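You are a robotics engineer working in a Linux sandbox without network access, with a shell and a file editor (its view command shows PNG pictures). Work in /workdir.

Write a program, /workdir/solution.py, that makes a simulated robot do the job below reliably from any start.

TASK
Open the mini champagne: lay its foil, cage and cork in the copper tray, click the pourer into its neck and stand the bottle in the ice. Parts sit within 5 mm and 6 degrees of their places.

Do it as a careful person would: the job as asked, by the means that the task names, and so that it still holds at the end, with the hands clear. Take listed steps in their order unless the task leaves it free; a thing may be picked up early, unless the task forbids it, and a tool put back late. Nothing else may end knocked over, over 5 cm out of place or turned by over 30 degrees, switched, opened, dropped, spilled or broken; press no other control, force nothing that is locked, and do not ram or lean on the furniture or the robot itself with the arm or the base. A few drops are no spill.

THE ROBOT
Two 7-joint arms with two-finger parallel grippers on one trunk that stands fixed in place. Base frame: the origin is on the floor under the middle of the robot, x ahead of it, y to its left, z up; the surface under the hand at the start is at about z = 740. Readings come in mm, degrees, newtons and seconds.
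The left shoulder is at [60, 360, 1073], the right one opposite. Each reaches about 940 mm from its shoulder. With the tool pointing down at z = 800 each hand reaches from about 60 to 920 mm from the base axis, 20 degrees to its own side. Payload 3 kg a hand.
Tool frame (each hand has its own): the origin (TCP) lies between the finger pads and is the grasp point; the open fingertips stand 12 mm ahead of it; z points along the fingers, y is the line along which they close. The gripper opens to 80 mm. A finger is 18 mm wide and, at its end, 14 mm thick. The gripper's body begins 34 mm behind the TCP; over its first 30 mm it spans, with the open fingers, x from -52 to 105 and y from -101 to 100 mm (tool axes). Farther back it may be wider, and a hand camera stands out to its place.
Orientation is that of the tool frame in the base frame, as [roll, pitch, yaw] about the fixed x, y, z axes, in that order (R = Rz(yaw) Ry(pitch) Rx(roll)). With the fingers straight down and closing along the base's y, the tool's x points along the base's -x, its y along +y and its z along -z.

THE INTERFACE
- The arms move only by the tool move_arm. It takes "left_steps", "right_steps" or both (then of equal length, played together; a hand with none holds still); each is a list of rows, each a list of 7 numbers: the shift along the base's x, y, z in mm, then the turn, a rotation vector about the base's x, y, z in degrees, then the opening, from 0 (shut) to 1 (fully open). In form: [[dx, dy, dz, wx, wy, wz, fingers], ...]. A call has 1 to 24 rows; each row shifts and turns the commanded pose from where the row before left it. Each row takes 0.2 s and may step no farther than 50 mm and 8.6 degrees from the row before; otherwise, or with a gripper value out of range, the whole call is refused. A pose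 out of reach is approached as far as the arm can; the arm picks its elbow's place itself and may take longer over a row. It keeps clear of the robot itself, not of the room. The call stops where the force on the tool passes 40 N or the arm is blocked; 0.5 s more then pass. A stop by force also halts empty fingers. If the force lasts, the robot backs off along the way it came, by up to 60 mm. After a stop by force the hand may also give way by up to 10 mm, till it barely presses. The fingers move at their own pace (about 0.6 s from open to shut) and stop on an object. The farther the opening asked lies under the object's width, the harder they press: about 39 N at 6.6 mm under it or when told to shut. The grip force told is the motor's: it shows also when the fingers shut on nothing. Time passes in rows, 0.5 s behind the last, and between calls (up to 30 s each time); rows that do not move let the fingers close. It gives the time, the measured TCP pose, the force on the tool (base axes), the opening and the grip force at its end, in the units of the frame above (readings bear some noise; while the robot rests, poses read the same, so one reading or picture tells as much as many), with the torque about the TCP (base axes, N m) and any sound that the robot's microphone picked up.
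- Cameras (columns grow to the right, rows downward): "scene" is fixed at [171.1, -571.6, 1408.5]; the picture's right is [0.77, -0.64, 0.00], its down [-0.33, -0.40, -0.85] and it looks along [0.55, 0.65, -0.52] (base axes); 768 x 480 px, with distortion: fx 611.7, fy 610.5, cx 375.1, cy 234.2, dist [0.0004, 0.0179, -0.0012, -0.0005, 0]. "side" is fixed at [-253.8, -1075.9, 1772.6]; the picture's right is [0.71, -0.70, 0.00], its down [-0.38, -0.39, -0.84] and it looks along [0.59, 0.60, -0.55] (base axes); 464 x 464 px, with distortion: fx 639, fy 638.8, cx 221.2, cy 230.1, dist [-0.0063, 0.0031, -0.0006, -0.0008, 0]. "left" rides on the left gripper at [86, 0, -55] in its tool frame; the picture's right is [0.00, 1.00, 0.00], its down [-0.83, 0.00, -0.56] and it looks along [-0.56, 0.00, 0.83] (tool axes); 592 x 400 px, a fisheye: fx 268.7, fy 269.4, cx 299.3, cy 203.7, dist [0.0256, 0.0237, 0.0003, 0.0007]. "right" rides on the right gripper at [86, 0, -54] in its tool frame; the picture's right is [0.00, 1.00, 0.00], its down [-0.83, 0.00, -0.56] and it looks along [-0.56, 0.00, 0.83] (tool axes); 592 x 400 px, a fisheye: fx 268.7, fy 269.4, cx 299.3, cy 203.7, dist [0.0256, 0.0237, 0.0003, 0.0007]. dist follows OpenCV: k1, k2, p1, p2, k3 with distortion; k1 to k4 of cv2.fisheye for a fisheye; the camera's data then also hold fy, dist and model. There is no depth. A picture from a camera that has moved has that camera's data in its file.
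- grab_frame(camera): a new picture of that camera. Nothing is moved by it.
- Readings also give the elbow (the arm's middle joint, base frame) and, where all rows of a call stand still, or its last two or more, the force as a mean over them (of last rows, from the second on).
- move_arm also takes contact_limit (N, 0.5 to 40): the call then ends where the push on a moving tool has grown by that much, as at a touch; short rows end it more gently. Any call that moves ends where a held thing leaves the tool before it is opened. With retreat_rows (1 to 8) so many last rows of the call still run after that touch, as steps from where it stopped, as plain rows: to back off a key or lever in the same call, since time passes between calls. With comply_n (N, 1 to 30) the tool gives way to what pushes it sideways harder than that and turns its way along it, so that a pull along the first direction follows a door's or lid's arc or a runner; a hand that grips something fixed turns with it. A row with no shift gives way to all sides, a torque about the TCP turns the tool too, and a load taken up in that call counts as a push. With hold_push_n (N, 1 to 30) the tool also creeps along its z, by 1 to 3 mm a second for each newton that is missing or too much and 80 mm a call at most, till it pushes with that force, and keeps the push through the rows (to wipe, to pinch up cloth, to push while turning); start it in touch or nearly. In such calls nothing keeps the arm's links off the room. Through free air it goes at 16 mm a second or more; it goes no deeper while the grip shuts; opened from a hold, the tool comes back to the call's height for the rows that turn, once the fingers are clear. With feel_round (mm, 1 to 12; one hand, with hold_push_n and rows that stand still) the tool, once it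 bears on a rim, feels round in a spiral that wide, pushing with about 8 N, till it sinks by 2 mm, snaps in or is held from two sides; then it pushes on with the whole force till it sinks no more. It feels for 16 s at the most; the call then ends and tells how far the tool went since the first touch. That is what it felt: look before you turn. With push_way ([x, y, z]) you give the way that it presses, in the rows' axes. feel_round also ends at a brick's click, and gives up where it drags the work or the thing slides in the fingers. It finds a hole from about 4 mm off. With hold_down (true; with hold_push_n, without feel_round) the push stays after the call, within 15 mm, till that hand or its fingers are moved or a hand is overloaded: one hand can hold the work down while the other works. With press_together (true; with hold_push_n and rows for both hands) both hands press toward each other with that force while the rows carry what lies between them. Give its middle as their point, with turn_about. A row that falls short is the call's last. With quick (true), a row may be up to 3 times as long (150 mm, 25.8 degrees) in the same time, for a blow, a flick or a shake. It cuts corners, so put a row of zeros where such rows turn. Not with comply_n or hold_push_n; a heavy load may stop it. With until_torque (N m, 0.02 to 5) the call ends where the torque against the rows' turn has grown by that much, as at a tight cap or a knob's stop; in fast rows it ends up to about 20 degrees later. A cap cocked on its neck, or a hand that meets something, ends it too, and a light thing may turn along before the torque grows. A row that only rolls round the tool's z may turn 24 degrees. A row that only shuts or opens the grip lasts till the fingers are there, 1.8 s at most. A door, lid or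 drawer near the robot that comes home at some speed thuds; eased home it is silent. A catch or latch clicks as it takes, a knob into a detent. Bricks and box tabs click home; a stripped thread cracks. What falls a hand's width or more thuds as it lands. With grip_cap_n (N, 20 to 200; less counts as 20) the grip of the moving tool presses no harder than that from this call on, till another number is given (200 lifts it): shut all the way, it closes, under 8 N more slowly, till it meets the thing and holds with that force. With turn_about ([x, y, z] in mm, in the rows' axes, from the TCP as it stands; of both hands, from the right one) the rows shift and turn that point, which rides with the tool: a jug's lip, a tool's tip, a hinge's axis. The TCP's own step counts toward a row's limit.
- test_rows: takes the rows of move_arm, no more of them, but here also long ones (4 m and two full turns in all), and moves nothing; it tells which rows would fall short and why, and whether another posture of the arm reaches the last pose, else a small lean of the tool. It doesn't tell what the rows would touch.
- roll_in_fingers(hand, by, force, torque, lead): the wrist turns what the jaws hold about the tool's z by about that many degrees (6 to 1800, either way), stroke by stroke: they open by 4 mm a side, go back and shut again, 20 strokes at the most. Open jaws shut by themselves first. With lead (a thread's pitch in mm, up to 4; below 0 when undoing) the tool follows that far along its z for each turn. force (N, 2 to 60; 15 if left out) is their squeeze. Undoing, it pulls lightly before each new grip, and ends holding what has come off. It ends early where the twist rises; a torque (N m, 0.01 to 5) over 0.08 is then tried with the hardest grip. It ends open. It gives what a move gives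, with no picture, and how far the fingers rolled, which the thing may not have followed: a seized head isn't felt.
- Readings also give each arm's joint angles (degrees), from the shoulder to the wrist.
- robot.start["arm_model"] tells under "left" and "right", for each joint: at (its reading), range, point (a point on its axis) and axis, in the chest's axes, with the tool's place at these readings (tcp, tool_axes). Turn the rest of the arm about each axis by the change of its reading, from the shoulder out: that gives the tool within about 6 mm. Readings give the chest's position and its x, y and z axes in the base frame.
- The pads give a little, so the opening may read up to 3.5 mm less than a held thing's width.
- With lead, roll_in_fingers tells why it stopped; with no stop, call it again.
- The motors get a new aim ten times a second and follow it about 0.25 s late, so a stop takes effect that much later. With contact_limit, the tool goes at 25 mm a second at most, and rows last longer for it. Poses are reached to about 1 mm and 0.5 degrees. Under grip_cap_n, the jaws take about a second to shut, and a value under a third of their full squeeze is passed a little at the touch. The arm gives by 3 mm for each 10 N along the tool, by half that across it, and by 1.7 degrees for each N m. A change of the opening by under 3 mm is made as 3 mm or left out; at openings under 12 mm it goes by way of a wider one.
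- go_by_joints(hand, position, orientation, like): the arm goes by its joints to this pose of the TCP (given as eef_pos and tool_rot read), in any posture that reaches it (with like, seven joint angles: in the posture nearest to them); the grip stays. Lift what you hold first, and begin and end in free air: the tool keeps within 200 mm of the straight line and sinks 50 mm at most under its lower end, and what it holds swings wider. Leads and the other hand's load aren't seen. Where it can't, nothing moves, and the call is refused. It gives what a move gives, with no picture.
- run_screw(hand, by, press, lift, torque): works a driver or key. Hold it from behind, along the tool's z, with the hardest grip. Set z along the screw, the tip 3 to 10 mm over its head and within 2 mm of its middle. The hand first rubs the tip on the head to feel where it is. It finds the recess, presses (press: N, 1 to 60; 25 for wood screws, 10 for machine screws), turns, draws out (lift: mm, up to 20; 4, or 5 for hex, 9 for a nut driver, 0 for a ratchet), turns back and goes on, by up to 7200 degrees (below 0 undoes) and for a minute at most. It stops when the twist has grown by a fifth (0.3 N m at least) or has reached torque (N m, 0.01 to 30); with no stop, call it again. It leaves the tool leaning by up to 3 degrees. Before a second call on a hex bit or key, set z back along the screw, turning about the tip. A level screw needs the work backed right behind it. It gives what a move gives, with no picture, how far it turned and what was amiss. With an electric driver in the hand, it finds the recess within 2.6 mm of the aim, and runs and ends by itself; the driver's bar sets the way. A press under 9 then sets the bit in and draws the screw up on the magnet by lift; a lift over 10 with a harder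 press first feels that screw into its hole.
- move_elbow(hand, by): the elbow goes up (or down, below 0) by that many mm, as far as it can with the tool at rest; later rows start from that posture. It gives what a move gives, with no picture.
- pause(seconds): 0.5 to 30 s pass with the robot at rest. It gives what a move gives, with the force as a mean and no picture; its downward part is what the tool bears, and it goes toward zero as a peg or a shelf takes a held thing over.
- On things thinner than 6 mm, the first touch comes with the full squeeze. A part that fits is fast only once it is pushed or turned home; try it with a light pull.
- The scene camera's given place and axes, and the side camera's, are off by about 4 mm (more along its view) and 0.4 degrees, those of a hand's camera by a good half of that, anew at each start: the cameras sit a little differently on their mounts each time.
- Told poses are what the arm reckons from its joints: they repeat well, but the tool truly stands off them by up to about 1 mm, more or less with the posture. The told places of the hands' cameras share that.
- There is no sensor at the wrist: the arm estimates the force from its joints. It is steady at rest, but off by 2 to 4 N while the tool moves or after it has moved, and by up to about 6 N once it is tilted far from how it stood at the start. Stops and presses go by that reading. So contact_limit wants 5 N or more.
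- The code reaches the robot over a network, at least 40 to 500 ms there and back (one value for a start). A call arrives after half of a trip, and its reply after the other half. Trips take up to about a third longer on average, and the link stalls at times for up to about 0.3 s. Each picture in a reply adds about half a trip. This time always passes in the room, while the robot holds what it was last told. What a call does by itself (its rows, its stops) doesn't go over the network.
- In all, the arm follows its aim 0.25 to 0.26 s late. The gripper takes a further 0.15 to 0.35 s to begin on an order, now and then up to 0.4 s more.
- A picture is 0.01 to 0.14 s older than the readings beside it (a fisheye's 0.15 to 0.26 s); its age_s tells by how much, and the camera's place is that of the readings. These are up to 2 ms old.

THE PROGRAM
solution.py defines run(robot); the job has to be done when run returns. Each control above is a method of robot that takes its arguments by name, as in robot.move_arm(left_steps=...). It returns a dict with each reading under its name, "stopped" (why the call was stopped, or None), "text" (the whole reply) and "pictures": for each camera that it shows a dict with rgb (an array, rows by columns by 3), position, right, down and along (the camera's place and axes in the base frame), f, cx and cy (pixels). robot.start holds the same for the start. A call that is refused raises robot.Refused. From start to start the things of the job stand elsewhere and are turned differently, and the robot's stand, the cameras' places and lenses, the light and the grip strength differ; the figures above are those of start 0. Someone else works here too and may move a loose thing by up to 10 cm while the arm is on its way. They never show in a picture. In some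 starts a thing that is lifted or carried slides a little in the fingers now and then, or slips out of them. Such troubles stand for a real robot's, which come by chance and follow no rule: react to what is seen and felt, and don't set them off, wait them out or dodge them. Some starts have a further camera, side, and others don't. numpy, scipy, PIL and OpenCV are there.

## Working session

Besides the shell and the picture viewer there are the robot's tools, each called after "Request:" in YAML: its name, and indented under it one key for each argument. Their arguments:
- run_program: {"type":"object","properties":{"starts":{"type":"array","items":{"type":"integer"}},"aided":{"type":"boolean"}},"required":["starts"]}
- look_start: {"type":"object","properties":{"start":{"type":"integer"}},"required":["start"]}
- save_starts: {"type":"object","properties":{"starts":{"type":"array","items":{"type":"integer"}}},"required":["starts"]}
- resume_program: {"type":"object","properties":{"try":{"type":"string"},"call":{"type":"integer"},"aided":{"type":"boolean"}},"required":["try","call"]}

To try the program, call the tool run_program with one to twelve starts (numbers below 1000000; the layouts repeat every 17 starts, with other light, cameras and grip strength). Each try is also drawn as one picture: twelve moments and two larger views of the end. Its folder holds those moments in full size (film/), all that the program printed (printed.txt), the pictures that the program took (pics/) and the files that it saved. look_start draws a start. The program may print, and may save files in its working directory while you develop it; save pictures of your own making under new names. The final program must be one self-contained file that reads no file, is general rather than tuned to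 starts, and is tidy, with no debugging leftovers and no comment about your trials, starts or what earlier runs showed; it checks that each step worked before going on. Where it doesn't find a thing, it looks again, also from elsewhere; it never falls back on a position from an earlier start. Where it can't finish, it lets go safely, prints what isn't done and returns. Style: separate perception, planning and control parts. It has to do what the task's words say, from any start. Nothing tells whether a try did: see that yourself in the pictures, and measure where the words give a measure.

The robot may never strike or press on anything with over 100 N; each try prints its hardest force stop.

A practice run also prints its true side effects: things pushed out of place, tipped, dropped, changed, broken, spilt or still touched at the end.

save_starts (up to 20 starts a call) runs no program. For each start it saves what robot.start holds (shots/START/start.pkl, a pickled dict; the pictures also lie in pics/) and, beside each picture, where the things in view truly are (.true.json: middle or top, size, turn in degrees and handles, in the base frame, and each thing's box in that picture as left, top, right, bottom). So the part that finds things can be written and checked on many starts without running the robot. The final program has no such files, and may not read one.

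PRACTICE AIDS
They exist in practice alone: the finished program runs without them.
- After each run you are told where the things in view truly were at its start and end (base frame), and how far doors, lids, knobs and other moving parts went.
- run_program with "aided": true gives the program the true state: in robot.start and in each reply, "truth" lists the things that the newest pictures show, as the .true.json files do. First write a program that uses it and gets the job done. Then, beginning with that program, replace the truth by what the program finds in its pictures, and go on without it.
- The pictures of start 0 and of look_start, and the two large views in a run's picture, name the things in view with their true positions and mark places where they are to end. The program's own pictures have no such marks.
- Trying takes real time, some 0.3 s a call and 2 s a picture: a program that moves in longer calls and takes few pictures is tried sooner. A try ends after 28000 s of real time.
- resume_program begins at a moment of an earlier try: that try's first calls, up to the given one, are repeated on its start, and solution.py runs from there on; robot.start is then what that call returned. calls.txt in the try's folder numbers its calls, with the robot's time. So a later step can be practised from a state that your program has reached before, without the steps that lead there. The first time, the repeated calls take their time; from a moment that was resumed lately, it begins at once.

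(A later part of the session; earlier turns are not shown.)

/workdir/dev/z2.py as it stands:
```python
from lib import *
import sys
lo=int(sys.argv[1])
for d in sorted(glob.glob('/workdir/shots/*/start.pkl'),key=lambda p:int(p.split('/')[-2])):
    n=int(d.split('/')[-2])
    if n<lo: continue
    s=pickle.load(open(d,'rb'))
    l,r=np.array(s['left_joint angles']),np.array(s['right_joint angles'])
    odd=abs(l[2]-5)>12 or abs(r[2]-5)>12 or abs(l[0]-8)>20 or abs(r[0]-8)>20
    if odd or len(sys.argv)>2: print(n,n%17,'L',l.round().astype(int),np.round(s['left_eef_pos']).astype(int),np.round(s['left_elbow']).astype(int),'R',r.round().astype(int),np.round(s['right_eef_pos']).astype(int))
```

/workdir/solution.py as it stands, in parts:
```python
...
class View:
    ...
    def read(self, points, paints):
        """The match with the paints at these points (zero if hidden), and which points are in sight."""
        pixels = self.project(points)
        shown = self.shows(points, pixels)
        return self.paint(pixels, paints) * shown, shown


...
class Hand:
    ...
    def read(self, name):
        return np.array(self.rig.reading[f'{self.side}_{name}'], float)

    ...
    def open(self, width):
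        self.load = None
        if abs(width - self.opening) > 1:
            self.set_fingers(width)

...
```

Request:
save_starts:
  starts: [3407,3424,3441,3458,3475,3492,3509,3526,3543,3560,3577,3594,3611,3628,3645,3662,3679,3696,3713,3730]

```text
shots/3407: start.pkl, pics/000_scene.true.json, pics/000_right.true.json, pics/000_left.true.json, pics/000_side.true.json
shots/3424: start.pkl, pics/000_scene.true.json, pics/000_right.true.json, pics/000_left.true.json, pics/000_side.true.json
shots/3441: start.pkl, pics/000_scene.true.json, pics/000_right.true.json, pics/000_left.true.json, pics/000_side.true.json
shots/3458: start.pkl, pics/000_scene.true.json, pics/000_right.true.json, pics/000_left.true.json, pics/000_side.true.json
shots/3475: start.pkl, pics/000_scene.true.json, pics/000_right.true.json, pics/000_left.true.json, pics/000_side.true.json
shots/3492: start.pkl, pics/000_scene.true.json, pics/000_right.true.json, pics/000_left.true.json, pics/000_side.true.json
shots/3509: start.pkl, pics/000_scene.true.json, pics/000_right.true.json, pics/000_left.true.json, pics/000_side.true.json
shots/3526: start.pkl, pics/000_scene.true.json, pics/000_right.true.json, pics/000_left.true.json, pics/000_side.true.json
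shots/3543: start.pkl, pics/000_scene.true.json, pics/000_right.true.json, pics/000_left.true.json, pics/000_side.true.json
shots/3560: start.pkl, pics/000_scene.true.json, pics/000_right.true.json, pics/000_left.true.json, pics/000_side.true.json
shots/3577: start.pkl, pics/000_scene.true.json, pics/000_right.true.json, pics/000_left.true.json, pics/000_side.true.json
shots/3594: start.pkl, pics/000_scene.true.json, pics/000_right.true.json, pics/000_left.true.json, pics/000_side.true.json
shots/3611: start.pkl, pics/000_scene.true.json, pics/000_right.true.json, pics/000_left.true.json, pics/000_side.true.json
shots/3628: start.pkl, pics/000_scene.true.json, pics/000_right.true.json, pics/000_left.true.json, pics/000_side.true.json
shots/3645: start.pkl, pics/000_scene.true.json, pics/000_right.true.json, pics/000_left.true.json, pics/000_side.true.json
shots/3662: start.pkl, pics/000_scene.true.json, pics/000_right.true.json, pics/000_left.true.json, pics/000_side.true.json
shots/3679: start.pkl, pics/000_scene.true.json, pics/000_right.true.json, pics/000_left.true.json, pics/000_side.true.json
shots/3696: start.pkl, pics/000_scene.true.json, pics/000_right.true.json, pics/000_left.true.json, pics/000_side.true.json
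shots/3713: start.pkl, pics/000_scene.true.json, pics/000_right.true.json, pics/000_left.true.json, pics/000_side.true.json
shots/3730: start.pkl, pics/000_scene.true.json, pics/000_right.true.json, pics/000_left.true.json, pics/000_side.true.json
```

Request:
save_starts:
  starts: [3406,3423,3440,3457,3474,3491,3508,3525,3542,3559,3412,3429,3446,3463,3480,3497,3514,3531,3548,3565]

```text
shots/3406: start.pkl, pics/000_scene.true.json, pics/000_right.true.json, pics/000_left.true.json, pics/000_side.true.json
shots/3423: start.pkl, pics/000_scene.true.json, pics/000_right.true.json, pics/000_left.true.json, pics/000_side.true.json
shots/3440: start.pkl, pics/000_scene.true.json, pics/000_right.true.json, pics/000_left.true.json, pics/000_side.true.json
shots/3457: start.pkl, pics/000_scene.true.json, pics/000_right.true.json, pics/000_left.true.json, pics/000_side.true.json
shots/3474: start.pkl, pics/000_scene.true.json, pics/000_right.true.json, pics/000_left.true.json, pics/000_side.true.json
shots/3491: start.pkl, pics/000_scene.true.json, pics/000_right.true.json, pics/000_left.true.json, pics/000_side.true.json
shots/3508: start.pkl, pics/000_scene.true.json, pics/000_right.true.json, pics/000_left.true.json, pics/000_side.true.json
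shots/3525: start.pkl, pics/000_scene.true.json, pics/000_right.true.json, pics/000_left.true.json, pics/000_side.true.json
shots/3542: start.pkl, pics/000_scene.true.json, pics/000_right.true.json, pics/000_left.true.json, pics/000_side.true.json
shots/3559: start.pkl, pics/000_scene.true.json, pics/000_right.true.json, pics/000_left.true.json, pics/000_side.true.json
shots/3412: start.pkl, pics/000_scene.true.json, pics/000_right.true.json, pics/000_left.true.json, pics/000_side.true.json
shots/3429: start.pkl, pics/000_scene.true.json, pics/000_right.true.json, pics/000_left.true.json, pics/000_side.true.json
shots/3446: start.pkl, pics/000_scene.true.json, pics/000_right.true.json, pics/000_left.true.json, pics/000_side.true.json
shots/3463: start.pkl, pics/000_scene.true.json, pics/000_right.true.json, pics/000_left.true.json, pics/000_side.true.json
shots/3480: start.pkl, pics/000_scene.true.json, pics/000_right.true.json, pics/000_left.true.json, pics/000_side.true.json
shots/3497: start.pkl, pics/000_scene.true.json, pics/000_right.true.json, pics/000_left.true.json, pics/000_side.true.json
shots/3514: start.pkl, pics/000_scene.true.json, pics/000_right.true.json, pics/000_left.true.json, pics/000_side.true.json
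shots/3531: start.pkl, pics/000_scene.true.json, pics/000_right.true.json, pics/000_left.true.json, pics/000_side.true.json
shots/3548: start.pkl, pics/000_scene.true.json, pics/000_right.true.json, pics/000_left.true.json, pics/000_side.true.json
shots/3565: start.pkl, pics/000_scene.true.json, pics/000_right.true.json, pics/000_left.true.json, pics/000_side.true.json
```

```bash
cd /workdir/dev && export OMP_NUM_THREADS=1; python z2.py 3000
```

```text
3407 7 L [  4 -10  18 121   3  68  21] [ 525  157 1126] [  83  332 1398] R [  2   1   2 106   0  73   5] [ 624 -314 1146]
3441 7 L [ -8 -10  21 109   4  80  13] [ 553  222 1204] [  86  333 1397] R [  6 -15   4 124   1  71   9] [ 527 -274 1146]
3474 6 L [-14  -5  23 106   2  79   8] [ 589  266 1193] [ 114  341 1394] R [ 12 -11   7 122   1  69  18] [ 528 -193 1134]
3475 7 L [ 40  12 -23  98   5  71  16] [ 645  151 1112] [ 189  293 1366] R [  2 -20   4 120   2  80   6] [ 507 -301 1205]
3492 7 L [  1  -7  25 112   3  74  25] [ 529  117 1161] [  96  324 1396] R [ -1 -18   4 130   2  68   3] [ 517 -329 1125]
3526 7 L [  7 -70 -44 150 -41  92 -13] [ 237  612 1110] [-207  450 1239] R [  3 -23   5 125   2  78   6] [ 488 -298 1189]
3543 7 L [-11  -6  37 115   4  70  24] [ 535  121 1132] [ 101  318 1394] R [  3 -19   4 134   2  65   7] [ 499 -298 1104]
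3560 7 L [ 31  14 -14  90   4  76  17] [ 663  153 1136] [ 204  296 1359] R [  1  -5   0 110   0  74   1] [ 595 -352 1164]
3662 7 L [  3  -8  22 122   3  66  23] [ 521  137 1106] [  90  328 1397] R [  4  -2   1 110   0  72   4] [ 607 -317 1147]
3679 7 L [-16  -9  29 113   5  76  12] [ 557  217 1173] [  89  326 1397] R [  8 -17  10 125   3  71  16] [ 504 -212 1148]
3730 7 L [  2  -8  24 114   3  73  26] [ 520  113 1155] [  90  325 1396] R [  6 -13   6 122   1  70  11] [ 537 -256 1142]
```

```bash
cd /workdir && cat build.sh && ./build.sh && wc -l solution.py && python -c "import ast;ast.parse(open('solution.py').read())" && grep -n "way_in\|LEFT_EDGE\|ROUND_THE_BACK\|OVER_THE_TOP" solution.py
```

```text
#!/bin/bash
# build.sh [dev]: concatenates src/*.py (and the dev tail) into solution.py
cd /workdir; cat src/*.py > solution.py; [ "$1" = dev ] && cat dev/tail.py >> solution.py; [ -n "$2" ] && cat "$2" >> solution.py
python -c "import ast;ast.parse(open('solution.py').read())" && wc -l solution.py
2514 solution.py
2514 solution.py
1049:LEFT_EDGE = 525.0
1051:         box((-900, LEFT_EDGE, 0), (1500, 1500, 2500)), box((-900, -1500, 0), (1500, -780, 2500))]
1056:ROUND_THE_BACK = ((-155, 55, 0, 55, 0, 0), (-155, 0, -10, 40, 0, 0), (-10, 0, -150, 40, 0, 0), (0, -45, -110, 36, 0, 0),
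1058:OVER_THE_TOP = (-15, -20, 78, 128, 0, 70), (77, 3, -5, 124, 0, 70)
1365:def way_in(joints):
1367:    rest = [(*stop, joints[6]) for stop in ROUND_THE_BACK[3 * (joints[1] < 0):]]
1509:        if self.arm.elbow(joints)[1] > LEFT_EDGE:
1510:            stops = way_in(joints)
1513:            stops = [np.array([*stop, joints[6]]) for stop in OVER_THE_TOP]
```

```bash
cd /workdir && cat src/d_plan.py
```

```text
# ======================================================================================
# Planning
# ======================================================================================

LEAST_GAP = 2.5         # between the hand and anything that it is not to touch
ROOMY_GAP = 14.0        # more room than this gains nothing
SWING_GAP = 30.0        # while the arm swings by its joints
BERTHS = 113.0, 78.0    # the robot keeps a wrist and a flange this far from the balls that cover the other arm
FAR = 35.0              # distances are not worked out beyond this
ROW_SHIFT, ROW_TURN = 35.0, 7.0
TRAY_SHIFT, TRAY_TURN = 42.0, 23.0      # by which the tray may be slid; it then still counts as in its place
SPINS = Pose(axes=about(UP, HEADINGS))

# No camera watches the room beside the robot, so the arms stay out of it. There is least room on
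# the left, where the elbow is therefore carried inside its shoulder.
LEFT_EDGE = 525.0
SIDES = [box((160, 375, 1360), (1500, 1500, 2500)), box((140, 425, 900), (400, 1500, 1360)),
         box((-900, LEFT_EDGE, 0), (1500, 1500, 2500)), box((-900, -1500, 0), (1500, -780, 2500))]
ELBOW_SWING = {'left': 0.4, 'right': 0.0}     # sine of its angle off the vertical

# Postures of the left arm, up to its last joint: it stretches upward and comes in behind its shoulder,
# and then brings its elbow over the top while it is turned inward.
ROUND_THE_BACK = ((-155, 55, 0, 55, 0, 0), (-155, 0, -10, 40, 0, 0), (-10, 0, -150, 40, 0, 0), (0, -45, -110, 36, 0, 0),
                  (0, -45, 0, 36, 0, 0), (-10, -35, 35, 90, 0, 50), (-15, -20, 70, 120, 0, 70))
OVER_THE_TOP = (-15, -20, 78, 128, 0, 70), (77, 3, -5, 124, 0, 70)


class NoWay(Exception):
    """No motion was found that is in reach and clear of everything."""


class Arm:
    """Kinematics of one arm, for stacks of joint angles."""

    def __init__(self, start, side):
        model = start['arm_model'][side]
        chest = Pose(start['chest position'], np.array(start['chest axes']).T)
        self.side = side
        self.zero = np.array(model['at'])
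        self.low, self.high = np.array(model['range']).T
        self.points = chest.place(np.array(model['point']))
        self.axes = unit(np.array(model['axis']) @ chest.axes.T)
        self.tool = chest @ Pose(model['tcp'], Rotation.from_matrix(np.array(model['tool_axes']).T).as_matrix())
        self.shoulder = self.points[0]
        self.column = drum(122, TABLE, self.shoulder[2] + 70).moved(Pose(self.shoulder * (1, 1, 0)))
        self.inward = -np.sign(self.shoulder[1])
        self.cross = np.cross(np.eye(3), self.axes[:, None])
        self.swing = ELBOW_SWING[side]
        self.shunned = []   # postures at which the arm was stopped, or to which it would not go

    def forward(self, joints):
        """The tool's pose, and a point and the axis of each joint."""
        angle = np.radians(joints - self.zero)[..., None, None]
        spins = np.eye(3) + np.sin(angle) * self.cross + (1 - np.cos(angle)) * (self.cross @ self.cross)
        shifts = self.points - (spins @ self.points[..., None])[..., 0]
        rot, at = np.eye(3), np.zeros(3)
        points, axes = [], []
        for i in range(7):
            at, rot = at + (rot @ shifts[..., i, :, None])[..., 0], rot @ spins[..., i, :, :]
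            points.append(at + rot @ self.points[i])
            axes.append(rot @ self.axes[i])
        return Pose(at, rot) @ self.tool, np.stack(points, -2), np.stack(axes, -2)

    def elbow(self, joints):
        return self.forward(joints)[1][..., 3, :]

    def approach(self, joints, goal, rounds, swing=None):
        """Joint angles that put the tool at `goal`, and by how far they miss it."""
        for _ in range(rounds):
            tool, points, axes = self.forward(joints)
            miss = np.concatenate([goal.at - tool.at, 3.5 * turn_of(goal.axes @ np.swapaxes(tool.axes, -1, -2))], -1)
            slopes = np.concatenate([np.cross(axes, tool.at[..., None, :] - points), 200 * axes], -1)
            inverse = slopes @ np.linalg.inv(np.swapaxes(slopes, -1, -2) @ slopes + 30 * np.eye(6))
            step = (inverse @ miss[..., None])[..., 0]
            if swing is not None:
                elbow, wrist = points[..., 3, :] - self.shoulder, unit(points[..., 5, :] - self.shoulder)
                inward = self.inward * unit(np.cross(UP, wrist))
                pull = np.sum(np.cross(axes, elbow[..., None, :]) * inward[..., None, :], -1) * (np.arange(7) < 3)
                pull = pull - (inverse @ (np.swapaxes(slopes, -1, -2) @ pull[..., None]))[..., 0]
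                lack = swing * np.linalg.norm(np.cross(elbow, wrist), axis=-1) - np.sum(elbow * inward, -1)
                step = step + pull * (lack / (np.sum(pull * pull, -1) + 5000))[..., None]
            step = np.degrees(step)
            joints = joints + step * 20 / np.maximum(np.abs(step).max(-1, keepdims=True), 20)
            joints = np.clip(joints, self.low, self.high)
        return joints, np.linalg.norm(miss, axis=-1)

    def near(self, joints, goal):
        """The posture for a goal that is nearest to the given one, with the elbow in its usual place."""
        return self.approach(self.approach(joints, goal, 22, self.swing)[0], goal, 4)[0]

    def solve(self, goals):
        """A natural posture for each goal, and its strain (infinite if out of reach)."""
        joints = np.tile([70 * self.swing, 35, -70 * self.swing, 100, 0, 60, 0], (len(goals), 1))
        now = self.forward(joints[0])[0]
        swing = wrap(bearing(goals.at - 200 * goals.z - self.shoulder) - bearing(now.at - self.shoulder))
        joints[:, 0] += swing * self.axes[0, 2]
        now, _, axes = self.forward(joints)
        middle = (self.low[6] + self.high[6]) / 2
        roll = np.sum(turn_of(goals.axes @ np.swapaxes(now.axes, -1, -2)) * axes[:, 6], -1)
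        joints[:, 6] = middle + 0.8 * wrap(roll - middle)
        joints, miss = self.approach(self.near(joints, goals), goals, 1)
        return joints, np.where(miss < 1, self.strain(joints), np.inf)

    def track(self, joints, path):
        """The postures that rows along `path` lead to, and the worst strain among them."""
        postures, worst = [], 0.0
        for goal in path:
            reached, miss = self.approach(joints, goal, 4)
            worst = max(worst, self.strain(reached))
            if miss > 1.5 or np.abs(reached - joints).max() > 25 or worst == np.inf:
                return None, np.inf
            postures.append(joints := reached)
        return np.array(postures), worst

    def strain(self, joints):
        """Zero for an easy posture; grows near the joints' ends, at full stretch and near shunned postures."""
        low, high = self.low.copy(), self.high.copy()
        low[3], high[5] = 28.0, 150.0
        room = np.minimum(joints - low, high - joints)
        doubt = sum(2 * ramp(np.abs(joints - posture).max(-1), 30, 5) for posture in self.shunned)
        return np.where(room.min(-1) < 7, np.inf, np.sum(np.maximum(1 - room / 28, 0) ** 2, -1) + doubt)

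    def links(self, joints):
        """Balls that cover the arm from the elbow to the wrist: centres and radii."""
        tool, points, axes = self.forward(joints)
        elbow, wrist, along = points[..., 3, :], points[..., 5, :], axes[..., 4, :]
        back = along * np.sign(np.sum(along * (elbow - wrist), -1, keepdims=True))
        aside = self.inward * axes[..., 5, :]   # the forearm is cranked; the arms are mirror images
        balls = [(elbow + 58 * axes[..., 3, :], 60), (elbow - 58 * axes[..., 3, :], 60),
                 (points[..., 2, :] * 0.8 + self.shoulder * 0.2, 65),
                 (wrist + 300 * back, 65), (wrist + 215 * back, 62),
                 (wrist + 150 * back + 70 * aside, 45), (wrist + 80 * back + 80 * aside, 45),
                 (wrist + 70 * aside, 60), (tool.at - 250 * tool.z, 48), (wrist, 58), (tool.at - 215 * tool.z, 52)]
        return np.stack([centre for centre, _ in balls], -2), np.array([radius for _, radius in balls], float)

    def solids(self, joints, width):
        foot = [ball(self.shoulder - drop * UP, self.column.corner) for drop in (0, 80, 160, 240)]
        return hand_solids(self.forward(joints)[0], width) + [ball(*pair) for pair in zip(*self.links(joints))] + foot


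def clearance(solids, tools, skin, floor=TABLE - 1.5):
    """The least distance from the solids and the table to points that ride with each of the tool poses."""
    points = tools.place(skin)
    low, high = points.min(1), points.max(1)
    least = np.minimum(low[:, 2] - floor, FAR)
    for solid in solids:
        bottom, top = solid.bounds()
        near = (np.maximum(low - top, bottom - high).max(1) < least) & (least > 0)
        if near.any():
            least[near] = np.minimum(least[near], solid.distance(points[near]).min(1))
    return least


BODY_SKIN = np.concatenate([solid.skin(9 if solid.bounds()[1][2] > -60 else 15) for solid in HAND_BODY])
BODY_SKIN = BODY_SKIN[np.min([solid.distance(BODY_SKIN) for solid in HAND_BODY], axis=0) > -0.5]
FINGER_ROOM = 5.0       # fingers need less room than the rest: they work next to things


@cache
def finger_skin(width):
    return np.concatenate([solid.skin(9) for solid in fingers(width)])


def hand_gap(solids, tools, width):
    """How much room the hand has at each of these poses."""
    if len(tools) > 200:
        return np.concatenate([hand_gap(solids, tools[i:i + 200], width) for i in range(0, len(tools), 200)])
    finger_gap = clearance(solids, tools, finger_skin(width))
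    return np.minimum(clearance(solids, tools, BODY_SKIN), finger_gap + FINGER_ROOM * (finger_gap >= LEAST_GAP))


def crowding(gap):
    return np.where(gap < LEAST_GAP, np.inf, 2 * np.maximum(1 - gap / ROOMY_GAP, 0) ** 2)


def sweep(a, b, long_way=False, shift=ROW_SHIFT, angle=ROW_TURN):
    """Poses from a to b that turn about the vertical and tilt about the closing line."""
    spin = wrap(bearing(b.axes[:, 1]) - bearing(a.axes[:, 1]))
    spin -= 360 * np.sign(spin) * long_way
    rest = turn_of((about(UP, spin) @ a.axes).T @ b.axes)
    rows = max(np.linalg.norm(b.at - a.at) / shift, (abs(spin) + np.linalg.norm(rest)) / angle)
    if rows < 1e-4:
        return []
    share = np.linspace(0, 1, int(np.ceil(rows)) + 1)[1:]
    axes = about(UP, share * spin) @ a.axes @ turn(np.outer(share, rest))
    return list(Pose(a.at + np.outer(share, b.at - a.at), axes))


def at_least(pose, height):
    return pose.shifted(UP * max(height - pose.at[2], 0))


def backed(tool, by):
    return tool.shifted(-by * tool.z)


def most_slide(shape):
    """How far a load may slide down in the fingers. It then touches down early."""
    return 20.0 if shape in SMALL else 32.0


def hover(shape):
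    """How high a load is carried at the least."""
    return most_slide(shape) + 5


@dataclass(frozen=True)
class Grip:
    """How a thing is taken and carried."""
    spots: tuple        # height on its axis and offset of the TCP towards the hand, the best first
    opening: float
    squeezes: tuple     # the next is used when the fingers have slid off
    lift: float         # how far it is raised before it is carried off
    standoff: float = 50.0
    tilts: tuple = tuple(np.arange(-180, 180, 7.5))
    spin_costs: tuple = (0.0,) * len(HEADINGS)      # for each of SPINS about the thing's axis
    blind_tilts: tuple = (0, 0)     # between these, the camera cannot tell how the thing is turned
    light: bool = False     # the thing is squeezed only to loosen it, and is then carried in a light grip
    slide_off: float = 0.0  # how far the open fingers rise before they back off, lest a clinging pad drag the thing

    def width(self, shape, height):
        """How far apart the fingers are when they hold the thing at this height."""
        return 2 * shape.radius_at(height + np.linspace(-7, 7, 8)).max()

    @cache
    def holds(self, shape):
        """The poses that the thing may have in the tool's frame, and the cost of each."""
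        poses, costs = [], []
        for rank, (height, offset) in enumerate(self.spots):
            for tilt in self.tilts:
                grasp = Pose((-offset * np.sign(tilt), 0, height), hand_frame(0, tilt))[None]
                pads = grasp.place(finger_skin(self.width(shape, height)))[0]
                fits = np.min(level_distance(pads, 0) - np.interp(pads[:, 2], shape.heights, shape.radii, 0, 0)) > -1
                gap = clearance(shape.solids, grasp, BODY_SKIN, -np.inf)[0]
                if fits and gap > LEAST_GAP and (20 < abs(tilt) < 160 or not offset):
                    poses.append(grasp.inverse())
                    blind = self.blind_tilts[0] < tilt < self.blind_tilts[1]
                    costs.append(0.1 * rank + crowding(2 * gap) / 4 + blind)
        return join(poses), np.array(costs)


class EndGrip(Grip):
    """A grip on the two ends of a thing that lies too close to another to be taken by its sides."""

    def width(self, shape, height):
        return shape.length

    def holds(self, shape):
        axes = about(EX, self.tilts) @ hand_frame(0, 90)
        grasps = join([Pose((-offset, 0, height), axes) for height, offset in self.spots])
        return grasps.inverse(), 0.1 * np.repeat(np.arange(len(self.spots)), len(self.tilts))


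def fits_between(width, reading):
    """Whether fingers with this reading may be holding something of this width."""
    return -4.5 < reading - width < 2.5


GENTLE, FIRM = (20, 26, 32, 200), (200,)
# A wire of the cage would dig into a pad and stick to it.
OFF_THE_WIRES = tuple(np.interp(np.abs(HEADINGS % 90 - 45), (5, 15, 25, 35), (8, 3, 0.2, 0)))
# A finger over the cage's loop would hook the foil on it.
OFF_THE_LOOP = tuple(np.interp(np.abs(HEADINGS % 180 - 90), (30, 50, 70), (0, 0.7, 3)))
GRIPS = {FOIL: Grip(((33, 0), (28, 0)), 54, GENTLE, 64, spin_costs=OFF_THE_LOOP, light=True),
         CAGE: Grip(((29, 0), (29, 4)), 47, FIRM, 56, spin_costs=OFF_THE_WIRES, blind_tilts=(-85, -26)),
         CORK: Grip(((32, 0), (32, 4), (28, 0), (2, 0), (2, 9), (-3, 0)), 42, FIRM, 42),
         POURER: Grip(((38, 0), (28, 3)), 43, FIRM, 46),
         BOTTLE: Grip(((166, 0),), 54, FIRM, hover(BOTTLE), standoff=70)}
END_GRIPS = {thing: EndGrip(((thing.length / 2, 9), (thing.length / 2, 12)), thing.length + 12, GENTLE, 45,
                            tilts=(-90, 90), light=thing is FOIL) for thing in SMALL}
BODY_GRIP = Grip(((83, 1),), FULL_OPENING, FIRM, hover(BOTTLE), standoff=75, tilts=(-90,), slide_off=35)
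WALL_GRIP = Grip(((80, 46),), 52, FIRM, 0, standoff=110, tilts=(-30, -15, 0, 15, 30))     # on the bucket's wall


@dataclass
class Load:
    """A thing in the hand."""
    shape: Round
    held: Pose      # in the tool's frame
    grip: Grip
    base: Round = None      # what it was taken off

    @property
    def height(self):
        """Where on its axis it is held."""
        return self.held.inverse().at[2]

    def gap(self, solids, tools):
        heights = np.linspace(0, self.shape.length, 3 + int(self.shape.length // 12))
< truncated lines 290-519 >
...l] + [leant(level, shape, places, lean) for lean in goal.leans]
        tools = Pose(np.concatenate([v.at for v in variants]), np.concatenate([v.axes for v in variants]))
        leaning = np.repeat([0] + [0.2 + np.hypot(*lean) / 14 for lean in goal.leans], len(places))
        foot = (CAMERA.inverse() @ held).at - goal.rise * (tools.axes @ CAMERA.axes)[..., 2, :]
        unseen = angle_between(unit(foot), UP) > 42
        costs, postures = self.stations(tools, width)
        sites = np.tile(np.arange(len(places)), len(variants))
        return tools, costs + leaning[:, None, None] + 1.5 * unseen, postures, sites

    def onward(self, shape, grip, things, goal):
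        """For each pose of a thing and each of SPINS: the cost of bringing it from there to the goal."""
        held, hold_costs = grip.holds(shape)
        picking = self.pickings(things, held, grip)[1]
        usable, count = np.isfinite(picking).any((0, 1)), len(HEADINGS)
        if not usable.any():
            return np.full((len(things), count), np.inf)
        _, placing, _, sites = self.placings(shape, held[usable], goal, grip.opening)
        after = np.array([np.min(placing + np.roll(goal.costs[sites], spin, 1)[..., None], (0, 1))
                          for spin in range(count)])
        picking = (picking + hold_costs)[..., usable]
        return np.array([np.min(np.roll(picking, -spin, 1) + after, (1, 2)) for spin in range(count)]).T

    def carriage(self, joints, start, place, load, rise):
        """The cost of carrying a load to a place and leaving it there, and the way to above that place."""
        width, above = load.grip.opening, place.shifted(rise * UP)
        cost, path, joints = self.route(joints, start, above, width, load)
        for leg in (sweep(above, place, shift=20), sweep(place, backed(place, load.grip.standoff), shift=20)):
            if cost < np.inf:
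                more, joints = self.follow(joints, leg, width)
                cost = max(cost, more)
        return cost, path

    def transfer(self, shape, pose, grip, goal):
        """The best way to take a thing for this goal, or None."""
        held, hold_costs = grip.holds(shape)
        picks, pick_costs, postures = (a[0] for a in self.pickings(pose[None], held, grip))
        for hold in np.flatnonzero(np.isfinite(pick_costs).any(0)):
            shut = finger_skin(grip.width(shape, held[hold].inverse().at[2]) - 3)
            pick_costs[clearance(self.solids, picks[:, hold], shut) < 0, hold] = np.inf
        usable = np.flatnonzero(np.isfinite(pick_costs).any(0))
        if not len(usable):
            return None
        places, place_costs, end_postures, sites = self.placings(shape, held[usable], goal, grip.opening)
        spin, hold = np.nonzero(np.isfinite(pick_costs))
        site, end_spin, end_hold = np.nonzero(np.isfinite(place_costs))
        i, j = np.nonzero(hold[:, None] == usable[end_hold])
        picks, places = picks[spin, hold], places[site, end_spin, end_hold]
        costs = (pick_costs[spin, hold] + hold_costs[hold])[i] + place_costs[site, end_spin, end_hold][j]
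        costs += travel(postures[spin, hold][i], end_postures[site, end_spin, end_hold][j])
        costs += goal.costs[sites[site[j]], end_spin[j] - spin[i]]
        best, tried = None, {}
        for k in np.argsort(costs)[:np.isfinite(costs).sum()]:
            if sum(tried.values()) >= 60 or (best and (costs[k] > best.cost - 0.3 or sum(tried.values()) >= 16)):
                break
            ends = ('pick', i[k]), ('place', j[k])
            if any(tried.get(end, 0) >= 2 for end in ends):
                continue
            tried.update({end: tried.get(end, 0) + 1 for end in ends})
            pick, posture, load = picks[i[k]], postures[spin[i[k]], hold[i[k]]], Load(shape, held[hold[i[k]]], grip)
            lifted = pick.shifted(grip.lift * UP)
            reach_cost, waiting = self.follow(posture, sweep(pick, backed(pick, grip.standoff), shift=17), grip.opening)
            lift_cost, raised = self.follow(posture, sweep(pick, lifted), grip.opening)
            if reach_cost + lift_cost < np.inf:
                carry_cost, _ = self.carriage(raised, lifted, places[j[k]], load, goal.rise)
                cost = costs[k] + max(reach_cost, lift_cost, carry_cost) / 2
                if cost < (best.cost if best else np.inf):
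                    best = Transfer(replace(load, held=pick.inverse() @ pose), goal, pick, waiting, cost)
        return best

    def delivery(self, joints, tool, load, goal):
        """Where the held thing is to be let go, in the goal's frame, and the way to above there."""
        places, costs, postures, sites = self.placings(load.shape, load.held[None], goal, load.grip.opening)
        places, costs = places.flat(), (costs + goal.costs[sites, :, None] + travel(joints, postures)).ravel()
        best = np.inf, None, None
        for k in np.argsort(costs)[:min(np.isfinite(costs).sum(), 14)]:
            if costs[k] < best[0] - 0.3:
                cost, path = self.carriage(joints, tool, places[k], load, goal.rise)
                best = min(best, (costs[k] + cost / 2, places[k] @ load.held, path), key=lambda way: way[0])
        if best[0] == np.inf:
            raise NoWay(f'there is no clear way to put down the {load.shape.name}')
        return self.frames.get(goal.anchor, Pose()).inverse() @ best[1], best[2]

    def sidesteps(self, joints, tool, load, steps):
        """The paths for those of the steps that the hand can make with its load."""
        paths = (sweep(tool, tool.shifted(step)) for step in steps)
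        return (path for path in paths if self.follow(joints, path, load.grip.opening, load)[0] < np.inf)

    def tow(self, tray, place):
        """The best way to take the tray by its bucket for sliding it to another place, or None."""
        (height, radius), width = WALL_GRIP.spots[0], WALL_GRIP.opening
        headings, tilts, sides = lattice(HEADINGS, WALL_GRIP.tilts, (-90, 90)).T
        grasps = Pose(radius * towards(headings + sides) + (TRAY.bucket_x, 0, height), hand_frame(headings, tilts))
        grasps = grasps[clearance(TRAY.solids, grasps, BODY_SKIN, -np.inf) > 2 * LEAST_GAP]
        picks, ends = tray @ grasps, place @ grasps
        (costs, postures), (end_costs, _) = self.rate(picks, width), self.rate(ends, width)
        # The fingers pass on little torque, so they should be on the line of the friction under the tray.
        start, end = (pose.place(TRAY.weight_centre[None])[0] for pose in (tray, place))
        arc = TRAY.bearing_radius * np.radians(wrap(place.yaw - tray.yaw))
        moment = TRAY.bearing_radius * arc + np.cross(start - picks.at, end - start)[:, 2]
        lever = moment / np.hypot(level_distance(start, end), arc)
        costs += end_costs + (lever / 30) ** 2 + 1 + picks.z[:, 2]
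        for k in np.argsort(costs)[:min(np.isfinite(costs).sum(), 30)]:
            rise, waiting = self.follow(postures[k], sweep(picks[k], backed(picks[k], WALL_GRIP.standoff)), width)
            path = sweep(picks[k], ends[k]) + sweep(ends[k], backed(ends[k], WALL_GRIP.standoff))
            slide, _ = self.follow(postures[k], path, width)
            if rise + slide < np.inf:
                return Transfer(Load(TRAY, grasps[k].inverse(), WALL_GRIP), None, picks[k], waiting, costs[k])

    def lookout(self, target, distance, used, fronts):
        """A posture from which the camera sees the target: from one of `fronts`, and away from the places used."""
        headings, tilts = lattice(HEADINGS, (25, 10, -10, -35, -60)).T
        axes = hand_frame(headings, tilts) @ CAMERA.axes
        cameras = Pose(target - distance * axes[..., 2], axes)
        costs, postures = self.rate(cameras @ CAMERA.inverse(), FULL_OPENING)
        for solid in self.solids:
            costs += 3 * np.array([solid.entry(camera.at, camera.z) < distance - 30 for camera in cameras])
        for eye in used:
            costs += 2 * ramp(np.linalg.norm(cameras.at - eye, axis=1), distance / 2, 0)
        costs += (angle_between(-cameras.z[:, None], fronts).min(1) / 40) ** 2
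        if costs.min() == np.inf:
            raise NoWay('there is no place to look from')
        return postures[costs.argmin()]


def spread_out(costs, count, apart):
    """The indices of the cheapest points of AREA that lie at least `apart` from each other."""
    costs, chosen = costs.copy(), []
    while len(chosen) < count and costs.min() < np.inf:
        chosen.append(costs.argmin())
        costs[level_distance(AREA, AREA[chosen[-1]]) < apart] = np.inf
    return np.array(chosen, int)


def shortfall(value, wanted, scale):
    return np.maximum((wanted - value) / scale, 0) ** 2


def free_spin(places, costs, rise, anchor=None):
    return Goal(places, np.zeros((len(places), len(HEADINGS))) + np.reshape(costs, (-1, 1)), rise, anchor)


def filling_cost(arm, solids, tray):
    """How hard it is for an arm to fill the tray at this pose; under 1 if it has many good ways for each part."""
    planner, total = Planner(arm, solids + [solid.moved(tray) for solid in TRAY.solids], {TRAY: tray}), 0.0
    for part in PARTS:
        held, hold_costs = GRIPS[part].holds(part)
        steep = (IN_TRAY[part] @ held.inverse()).z[:, 2] < -0.6
        costs = planner.placings(part, held[steep], tray_goal(part, False), GRIPS[part].opening)[1] + hold_costs[steep]
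        total += 1 / (0.05 + np.exp(-2 * costs).sum())
        planner.solids += [solid.moved(tray @ IN_TRAY[part]) for solid in part.solids]
    return total


def tray_in_reach(scene, arm):
    """Where the tray is to be slid, a little, so that the arm reaches the parts' places; None if it may stay."""
    tray, solids = scene.pose(TRAY), scene.solids(TRAY, BOTTLE, *PARTS)
    best = filling_cost(arm, solids, tray) - 1, None
    if best[0] < 0:
        return None
    room, rim = scene.room(TRAY).reshape(len(AREA_X), -1), appearance_of(TRAY).track

    def gap(pose):
        cells = np.clip(np.rint((pose.place(rim) - AREA[0])[:, :2] / CELL).astype(int), 0, np.array(room.shape) - 1)
        return room[tuple(cells.T)].min()

    nearer = bearing(arm.shoulder - tray.at)
    for spin in np.linspace(-TRAY_TURN, TRAY_TURN, 5):
        places = (Pose(tray.at + share * TRAY_SHIFT * towards(nearer + aside), about(UP, spin) @ tray.axes)
                  for share in (1, 0.5) for aside in (0, -25, 25, -50, 50))
        for place in islice((place for place in places if gap(place) >= min(gap(tray), 20)), 1):
            cost = filling_cost(arm, solids, place) + 0.4 * abs(spin) / TRAY_TURN
            best = min(best, (cost, place), key=lambda way: way[0])
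    return best[1]


def work_goal(scene, shoulder):
    """Where the bottle may be opened: in easy reach of the arm at `shoulder`, and out of that arm's ways."""
    reach = level_distance(AREA, shoulder)
    costs = shortfall(-reach, -690, 60) + shortfall(reach, 520, 60) + level_distance(AREA, scene.pose(BOTTLE).at) / 400
    for site in [scene.pose(POURER).at] + [(scene.pose(TRAY) @ place).at for place in IN_TRAY.values()]:
        way = (site - shoulder) * (1, 1, 0)
        nearest = shoulder + np.outer(np.clip((AREA - shoulder) @ way / (way @ way), 0, 1), way)
        aside = level_distance(AREA, nearest) * np.sign(np.cross(way, AREA - shoulder)[:, 2])
        costs += shortfall(aside, 180, 60)
    room = scene.room(BOTTLE)
    costs += np.where(room < 45, np.inf, shortfall(room, 70, 30))
    spots = spread_out(costs, 16, 25)
    return free_spin(Pose(AREA[spots]), costs[spots], hover(BOTTLE))


def staging_spots(scene, thing, near, shoulder, others):
    """Free spots of the table at which a thing may be set down to be taken in another way."""
    reach, room = level_distance(AREA, shoulder), scene.room(thing)
    costs = shortfall(-reach, -640, 60) + shortfall(reach, 500, 60) + level_distance(AREA, near) / 500
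    costs += np.where(room < 50, np.inf, shortfall(room, 90, 40)) + shortfall(scene.clutter_distance(), 170, 50)
    costs += shortfall(np.min([solid.distance(AREA + 60 * UP) for solid in others], axis=0), 150, 50)
    in_place = thing is BOTTLE and room[level_distance(AREA, near).argmin()] > 35
    return [near * (1, 1, 0) + TABLE * UP] * int(in_place) + list(AREA[spread_out(costs, 3, 70)])


def rest_goal(shape, spots):
    """Any way of putting a thing down at these spots."""
    ways = [np.eye(3)[None]] + [HEAD_DOWN[None], about(UP, HEADINGS) @ about(EY, 90)] * (shape in SMALL)
    return free_spin(join([shape.resting(spot, axes, TABLE) for spot in spots for axes in ways]), 0, hover(shape))


def tray_goal(thing, keep_yaw):
    costs = np.where(HEADINGS == 0, 0, np.inf if keep_yaw else 0)[None]
    if thing is BOTTLE:
        return Goal(IN_TRAY[thing][None], costs, TRAY.bucket_top - TRAY.well_floor + hover(BOTTLE), TRAY)
    leans = tuple((0, lean) for lean in (-6, 6, -12, 12, -18, 18, -23, 23))
    return Goal(IN_TRAY[thing][None], costs, TRAY.bucket_top + 4, TRAY, leans)


NECK_GOAL = free_spin(Pose(UP * SEATS[POURER, BOTTLE])[None], 0, 42, BOTTLE)


def lying_at(shape, spot, tilt):
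    """A thing on its side on the table, in each of HEADINGS."""
    return shape.resting(spot, about(UP, HEADINGS) @ about(EY, tilt), TABLE)


def stopovers(planner, shape, pose, grip, goal, spots):
    """Goals on the table, standing or lying, from which a thing can be taken anew for its goal."""
    upright = planner.places(goal).axes[0]
    for spot in spots:
        stand = goal
        if shape is not POURER:     # it cannot stand by itself
            standing = shape.resting(spot, upright[None], TABLE)
            stand = Goal(standing, planner.onward(shape, grip, standing, goal), hover(shape))
            if np.isinf(goal.costs).any():
                stand.costs += (wrap(HEADINGS) / 70) ** 2
            if pose.z @ upright[:, 2] < 0.7:
                stand.leans = tuple((lean, 0) for lean in (-8, 8, -16, 16, -23, 23))
            yield stand
        if shape in SMALL:
            costs = planner.onward(shape, grip, lying_at(shape, spot, shape.tilts[0]), stand).min(1)
            yield free_spin(lying_at(shape, spot, 90), costs, hover(shape))


def plan_transfer(planner, shape, pose, grip, goal, spots):
    """The next move that brings a thing towards its goal: directly, or by way of the table."""
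    best = planner.transfer(shape, pose, grip, replace(goal, leans=()))
    if goal.leans and (best is None or best.cost > 1.5):
        best = planner.transfer(shape, pose, grip, goal) or best
    if best:
        return replace(best, goal=goal)
    ways = ((grip, stop) for stop in stopovers(planner, shape, pose, grip, goal, spots))
    if shape in SMALL and abs(pose.z[2]) < 0.7:
        clear = (free_spin(lying_at(shape, spot, shape.tilts[0])[::3], 0, hover(shape)) for spot in spots)
        ways = chain(ways, ((END_GRIPS[shape], stop) for stop in clear))
    return next(filter(None, (planner.transfer(shape, pose, *way) for way in ways)), None)
```

Request:
run_program:
  starts: [238,239,240,241,242,243,244,245]

```text
start 238: the program ran to its end; ended at 527 s after 272 calls; force stops 0; side effects: none; picture: runs/096_start238/film.png
truly, at the start (base frame, mm): chiller tray middle [744.0, -154.0, 788.0], turned -72.0 degrees; mini champagne bottle middle [650.0, 150.0, 835.0], turned 150.0 degrees; gold foil middle [650.0, 150.0, 932.0], turned 150.0 degrees; copper pourer middle [585.0, -40.0, 777.0], turned -90.0 degrees
truly, at the end (base frame, mm): chiller tray middle [744.0, -154.0, 788.0], turned -72.0 degrees; mini champagne bottle middle [728.0, -100.0, 851.0], turned -72.0 degrees; gold foil middle [788.0, -182.0, 765.0], turned 149.0 degrees; wire cage middle [798.0, -236.0, 761.0], turned -73.0 degrees; small cork middle [732.0, -226.0, 761.0], turned 46.0 degrees; copper pourer middle [728.0, -100.0, 962.0], turned 40.0 degrees
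The job is done.

start 239: the program ran to its end; ended at 551 s after 266 calls; force stops 0; side effects: none; picture: runs/096_start239/film.png
truly, at the start (base frame, mm): chiller tray middle [824.0, -166.0, 788.0], turned -68.0 degrees; mini champagne bottle middle [768.0, 147.0, 835.0], turned 167.0 degrees; gold foil middle [768.0, 147.0, 932.0], turned 167.0 degrees; copper pourer middle [635.0, -90.0, 777.0], turned -90.0 degrees
truly, at the end (base frame, mm): chiller tray middle [824.0, -166.0, 788.0], turned -68.0 degrees; mini champagne bottle middle [802.0, -115.0, 851.0], turned -70.0 degrees; gold foil middle [871.0, -192.0, 765.0], turned 30.0 degrees; wire cage middle [881.0, -244.0, 761.0], turned -67.0 degrees; small cork middle [816.0, -239.0, 761.0], turned -12.0 degrees; copper pourer middle [802.0, -115.0, 962.0], turned 65.0 degrees
The job is done.

start 240: the program ran to its end; ended at 471 s after 221 calls; force stops 0; side effects: none; picture: runs/096_start240/film.png
truly, at the start (base frame, mm): chiller tray middle [766.0, -83.0, 788.0], turned -51.0 degrees; mini champagne bottle middle [604.0, 144.0, 835.0], turned 37.0 degrees; gold foil middle [604.0, 144.0, 932.0], turned 37.0 degrees; copper pourer middle [585.0, -40.0, 777.0], turned -90.0 degrees
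truly, at the end (base frame, mm): chiller tray middle [766.0, -83.0, 788.0], turned -51.0 degrees; mini champagne bottle middle [734.0, -39.0, 851.0], turned -49.0 degrees; gold foil middle [819.0, -91.0, 765.0], turned 3.0 degrees; wire cage middle [845.0, -139.0, 761.0], turned -52.0 degrees; small cork middle [782.0, -155.0, 761.0], turned 109.0 degrees; copper pourer middle [734.0, -39.0, 962.0], turned 174.0 degrees
The job is done.

start 241: the program ran to its end; ended at 490 s after 228 calls; force stops 0; side effects: none; picture: runs/096_start241/film.png
truly, at the start (base frame, mm): chiller tray middle [751.0, -59.0, 788.0], turned -176.0 degrees; mini champagne bottle middle [621.0, 134.0, 835.0], turned -165.0 degrees; gold foil middle [621.0, 134.0, 932.0], turned -165.0 degrees; copper pourer middle [585.0, -40.0, 777.0], turned -90.0 degrees
truly, at the end (base frame, mm): chiller tray middle [751.0, -59.0, 788.0], turned -176.0 degrees; mini champagne bottle middle [806.0, -53.0, 851.0], turned -171.0 degrees; gold foil middle [714.0, -98.0, 765.0], turned 166.0 degrees; wire cage middle [659.0, -91.0, 761.0], turned -176.0 degrees; small cork middle [683.0, -29.0, 761.0], turned 70.0 degrees; copper pourer middle [806.0, -53.0, 962.0], turned -72.0 degrees
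The job is done.

start 242: the program ran to its end; ended at 790 s after 366 calls; force stops 0; side effects: none; picture: runs/096_start242/film.png
truly, at the start (base frame, mm): chiller tray middle [819.0, -111.0, 788.0], turned -56.0 degrees; mini champagne bottle middle [738.0, 188.0, 835.0], turned 162.0 degrees; gold foil middle [738.0, 188.0, 932.0], turned 162.0 degrees; copper pourer middle [635.0, 10.0, 777.0], turned -90.0 degrees
truly, at the end (base frame, mm): chiller tray middle [783.0, -125.0, 788.0], turned -56.0 degrees; mini champagne bottle middle [751.0, -77.0, 851.0], turned -57.0 degrees; gold foil middle [835.0, -137.0, 765.0], turned 159.0 degrees; wire cage middle [857.0, -189.0, 761.0], turned -56.0 degrees; small cork middle [789.0, -199.0, 761.0], turned -41.0 degrees; copper pourer middle [751.0, -77.0, 962.0], turned 62.0 degrees
The job is done.

start 243: the program ran to its end; ended at 527 s after 234 calls; force stops 0; side effects: none; picture: runs/096_start243/film.png
truly, at the start (base frame, mm): chiller tray middle [584.0, -57.0, 788.0], turned -167.0 degrees; mini champagne bottle middle [317.0, -5.0, 835.0], turned 121.0 degrees; gold foil middle [317.0, -5.0, 932.0], turned 121.0 degrees; copper pourer middle [540.0, -215.0, 777.0], turned 0.0 degrees; bottle leaflet middle [560.0, 236.0, 873.0], turned -11.0 degrees
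truly, at the end (base frame, mm): chiller tray middle [584.0, -57.0, 788.0], turned -167.0 degrees; mini champagne bottle middle [638.0, -45.0, 851.0], turned -168.0 degrees; gold foil middle [552.0, -98.0, 765.0], turned 13.0 degrees; wire cage middle [498.0, -100.0, 761.0], turned -166.0 degrees; small cork middle [512.0, -36.0, 761.0], turned -124.0 degrees; copper pourer middle [638.0, -45.0, 962.0], turned 92.0 degrees; bottle leaflet middle [560.0, 236.0, 873.0], turned -11.0 degrees
Trying again, since the left arm has no clear way.
The job is done.

start 244: the program ran to its end; ended at 468 s after 237 calls; force stops 0; side effects: none; picture: runs/096_start244/film.png
truly, at the start (base frame, mm): chiller tray middle [784.0, -140.0, 788.0], turned -111.0 degrees; mini champagne bottle middle [729.0, 165.0, 835.0], turned -103.0 degrees; gold foil middle [729.0, 165.0, 932.0], turned -103.0 degrees; copper pourer middle [635.0, -90.0, 777.0], turned -90.0 degrees
truly, at the end (base frame, mm): chiller tray middle [784.0, -140.0, 788.0], turned -111.0 degrees; mini champagne bottle middle [802.0, -87.0, 851.0], turned -109.0 degrees; gold foil middle [802.0, -188.0, 765.0], turned -141.0 degrees; wire cage middle [775.0, -235.0, 761.0], turned -111.0 degrees; small cork middle [729.0, -188.0, 761.0], turned 22.0 degrees; copper pourer middle [802.0, -87.0, 962.0], turned -75.0 degrees
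The job is done.

start 245: the program ran to its end; ended at 771 s after 335 calls; force stops 0; side effects: none; picture: runs/096_start245/film.png
truly, at the start (base frame, mm): chiller tray middle [873.0, -170.0, 788.0], turned 61.0 degrees; mini champagne bottle middle [709.0, 62.0, 835.0], turned -32.0 degrees; gold foil middle [709.0, 62.0, 932.0], turned -32.0 degrees; copper pourer middle [685.0, -140.0, 777.0], turned -90.0 degrees
truly, at the end (base frame, mm): chiller tray middle [830.0, -178.0, 788.0], turned 83.0 degrees; mini champagne bottle middle [823.0, -231.0, 851.0], turned 84.0 degrees; gold foil middle [802.0, -133.0, 765.0], turned -96.0 degrees; wire cage middle [817.0, -83.0, 761.0], turned 82.0 degrees; small cork middle [874.0, -116.0, 761.0], turned -142.0 degrees; copper pourer middle [823.0, -231.0, 962.0], turned 34.0 degrees
Trying again, since the bottle is not where it was seen before.
The job is done.
```

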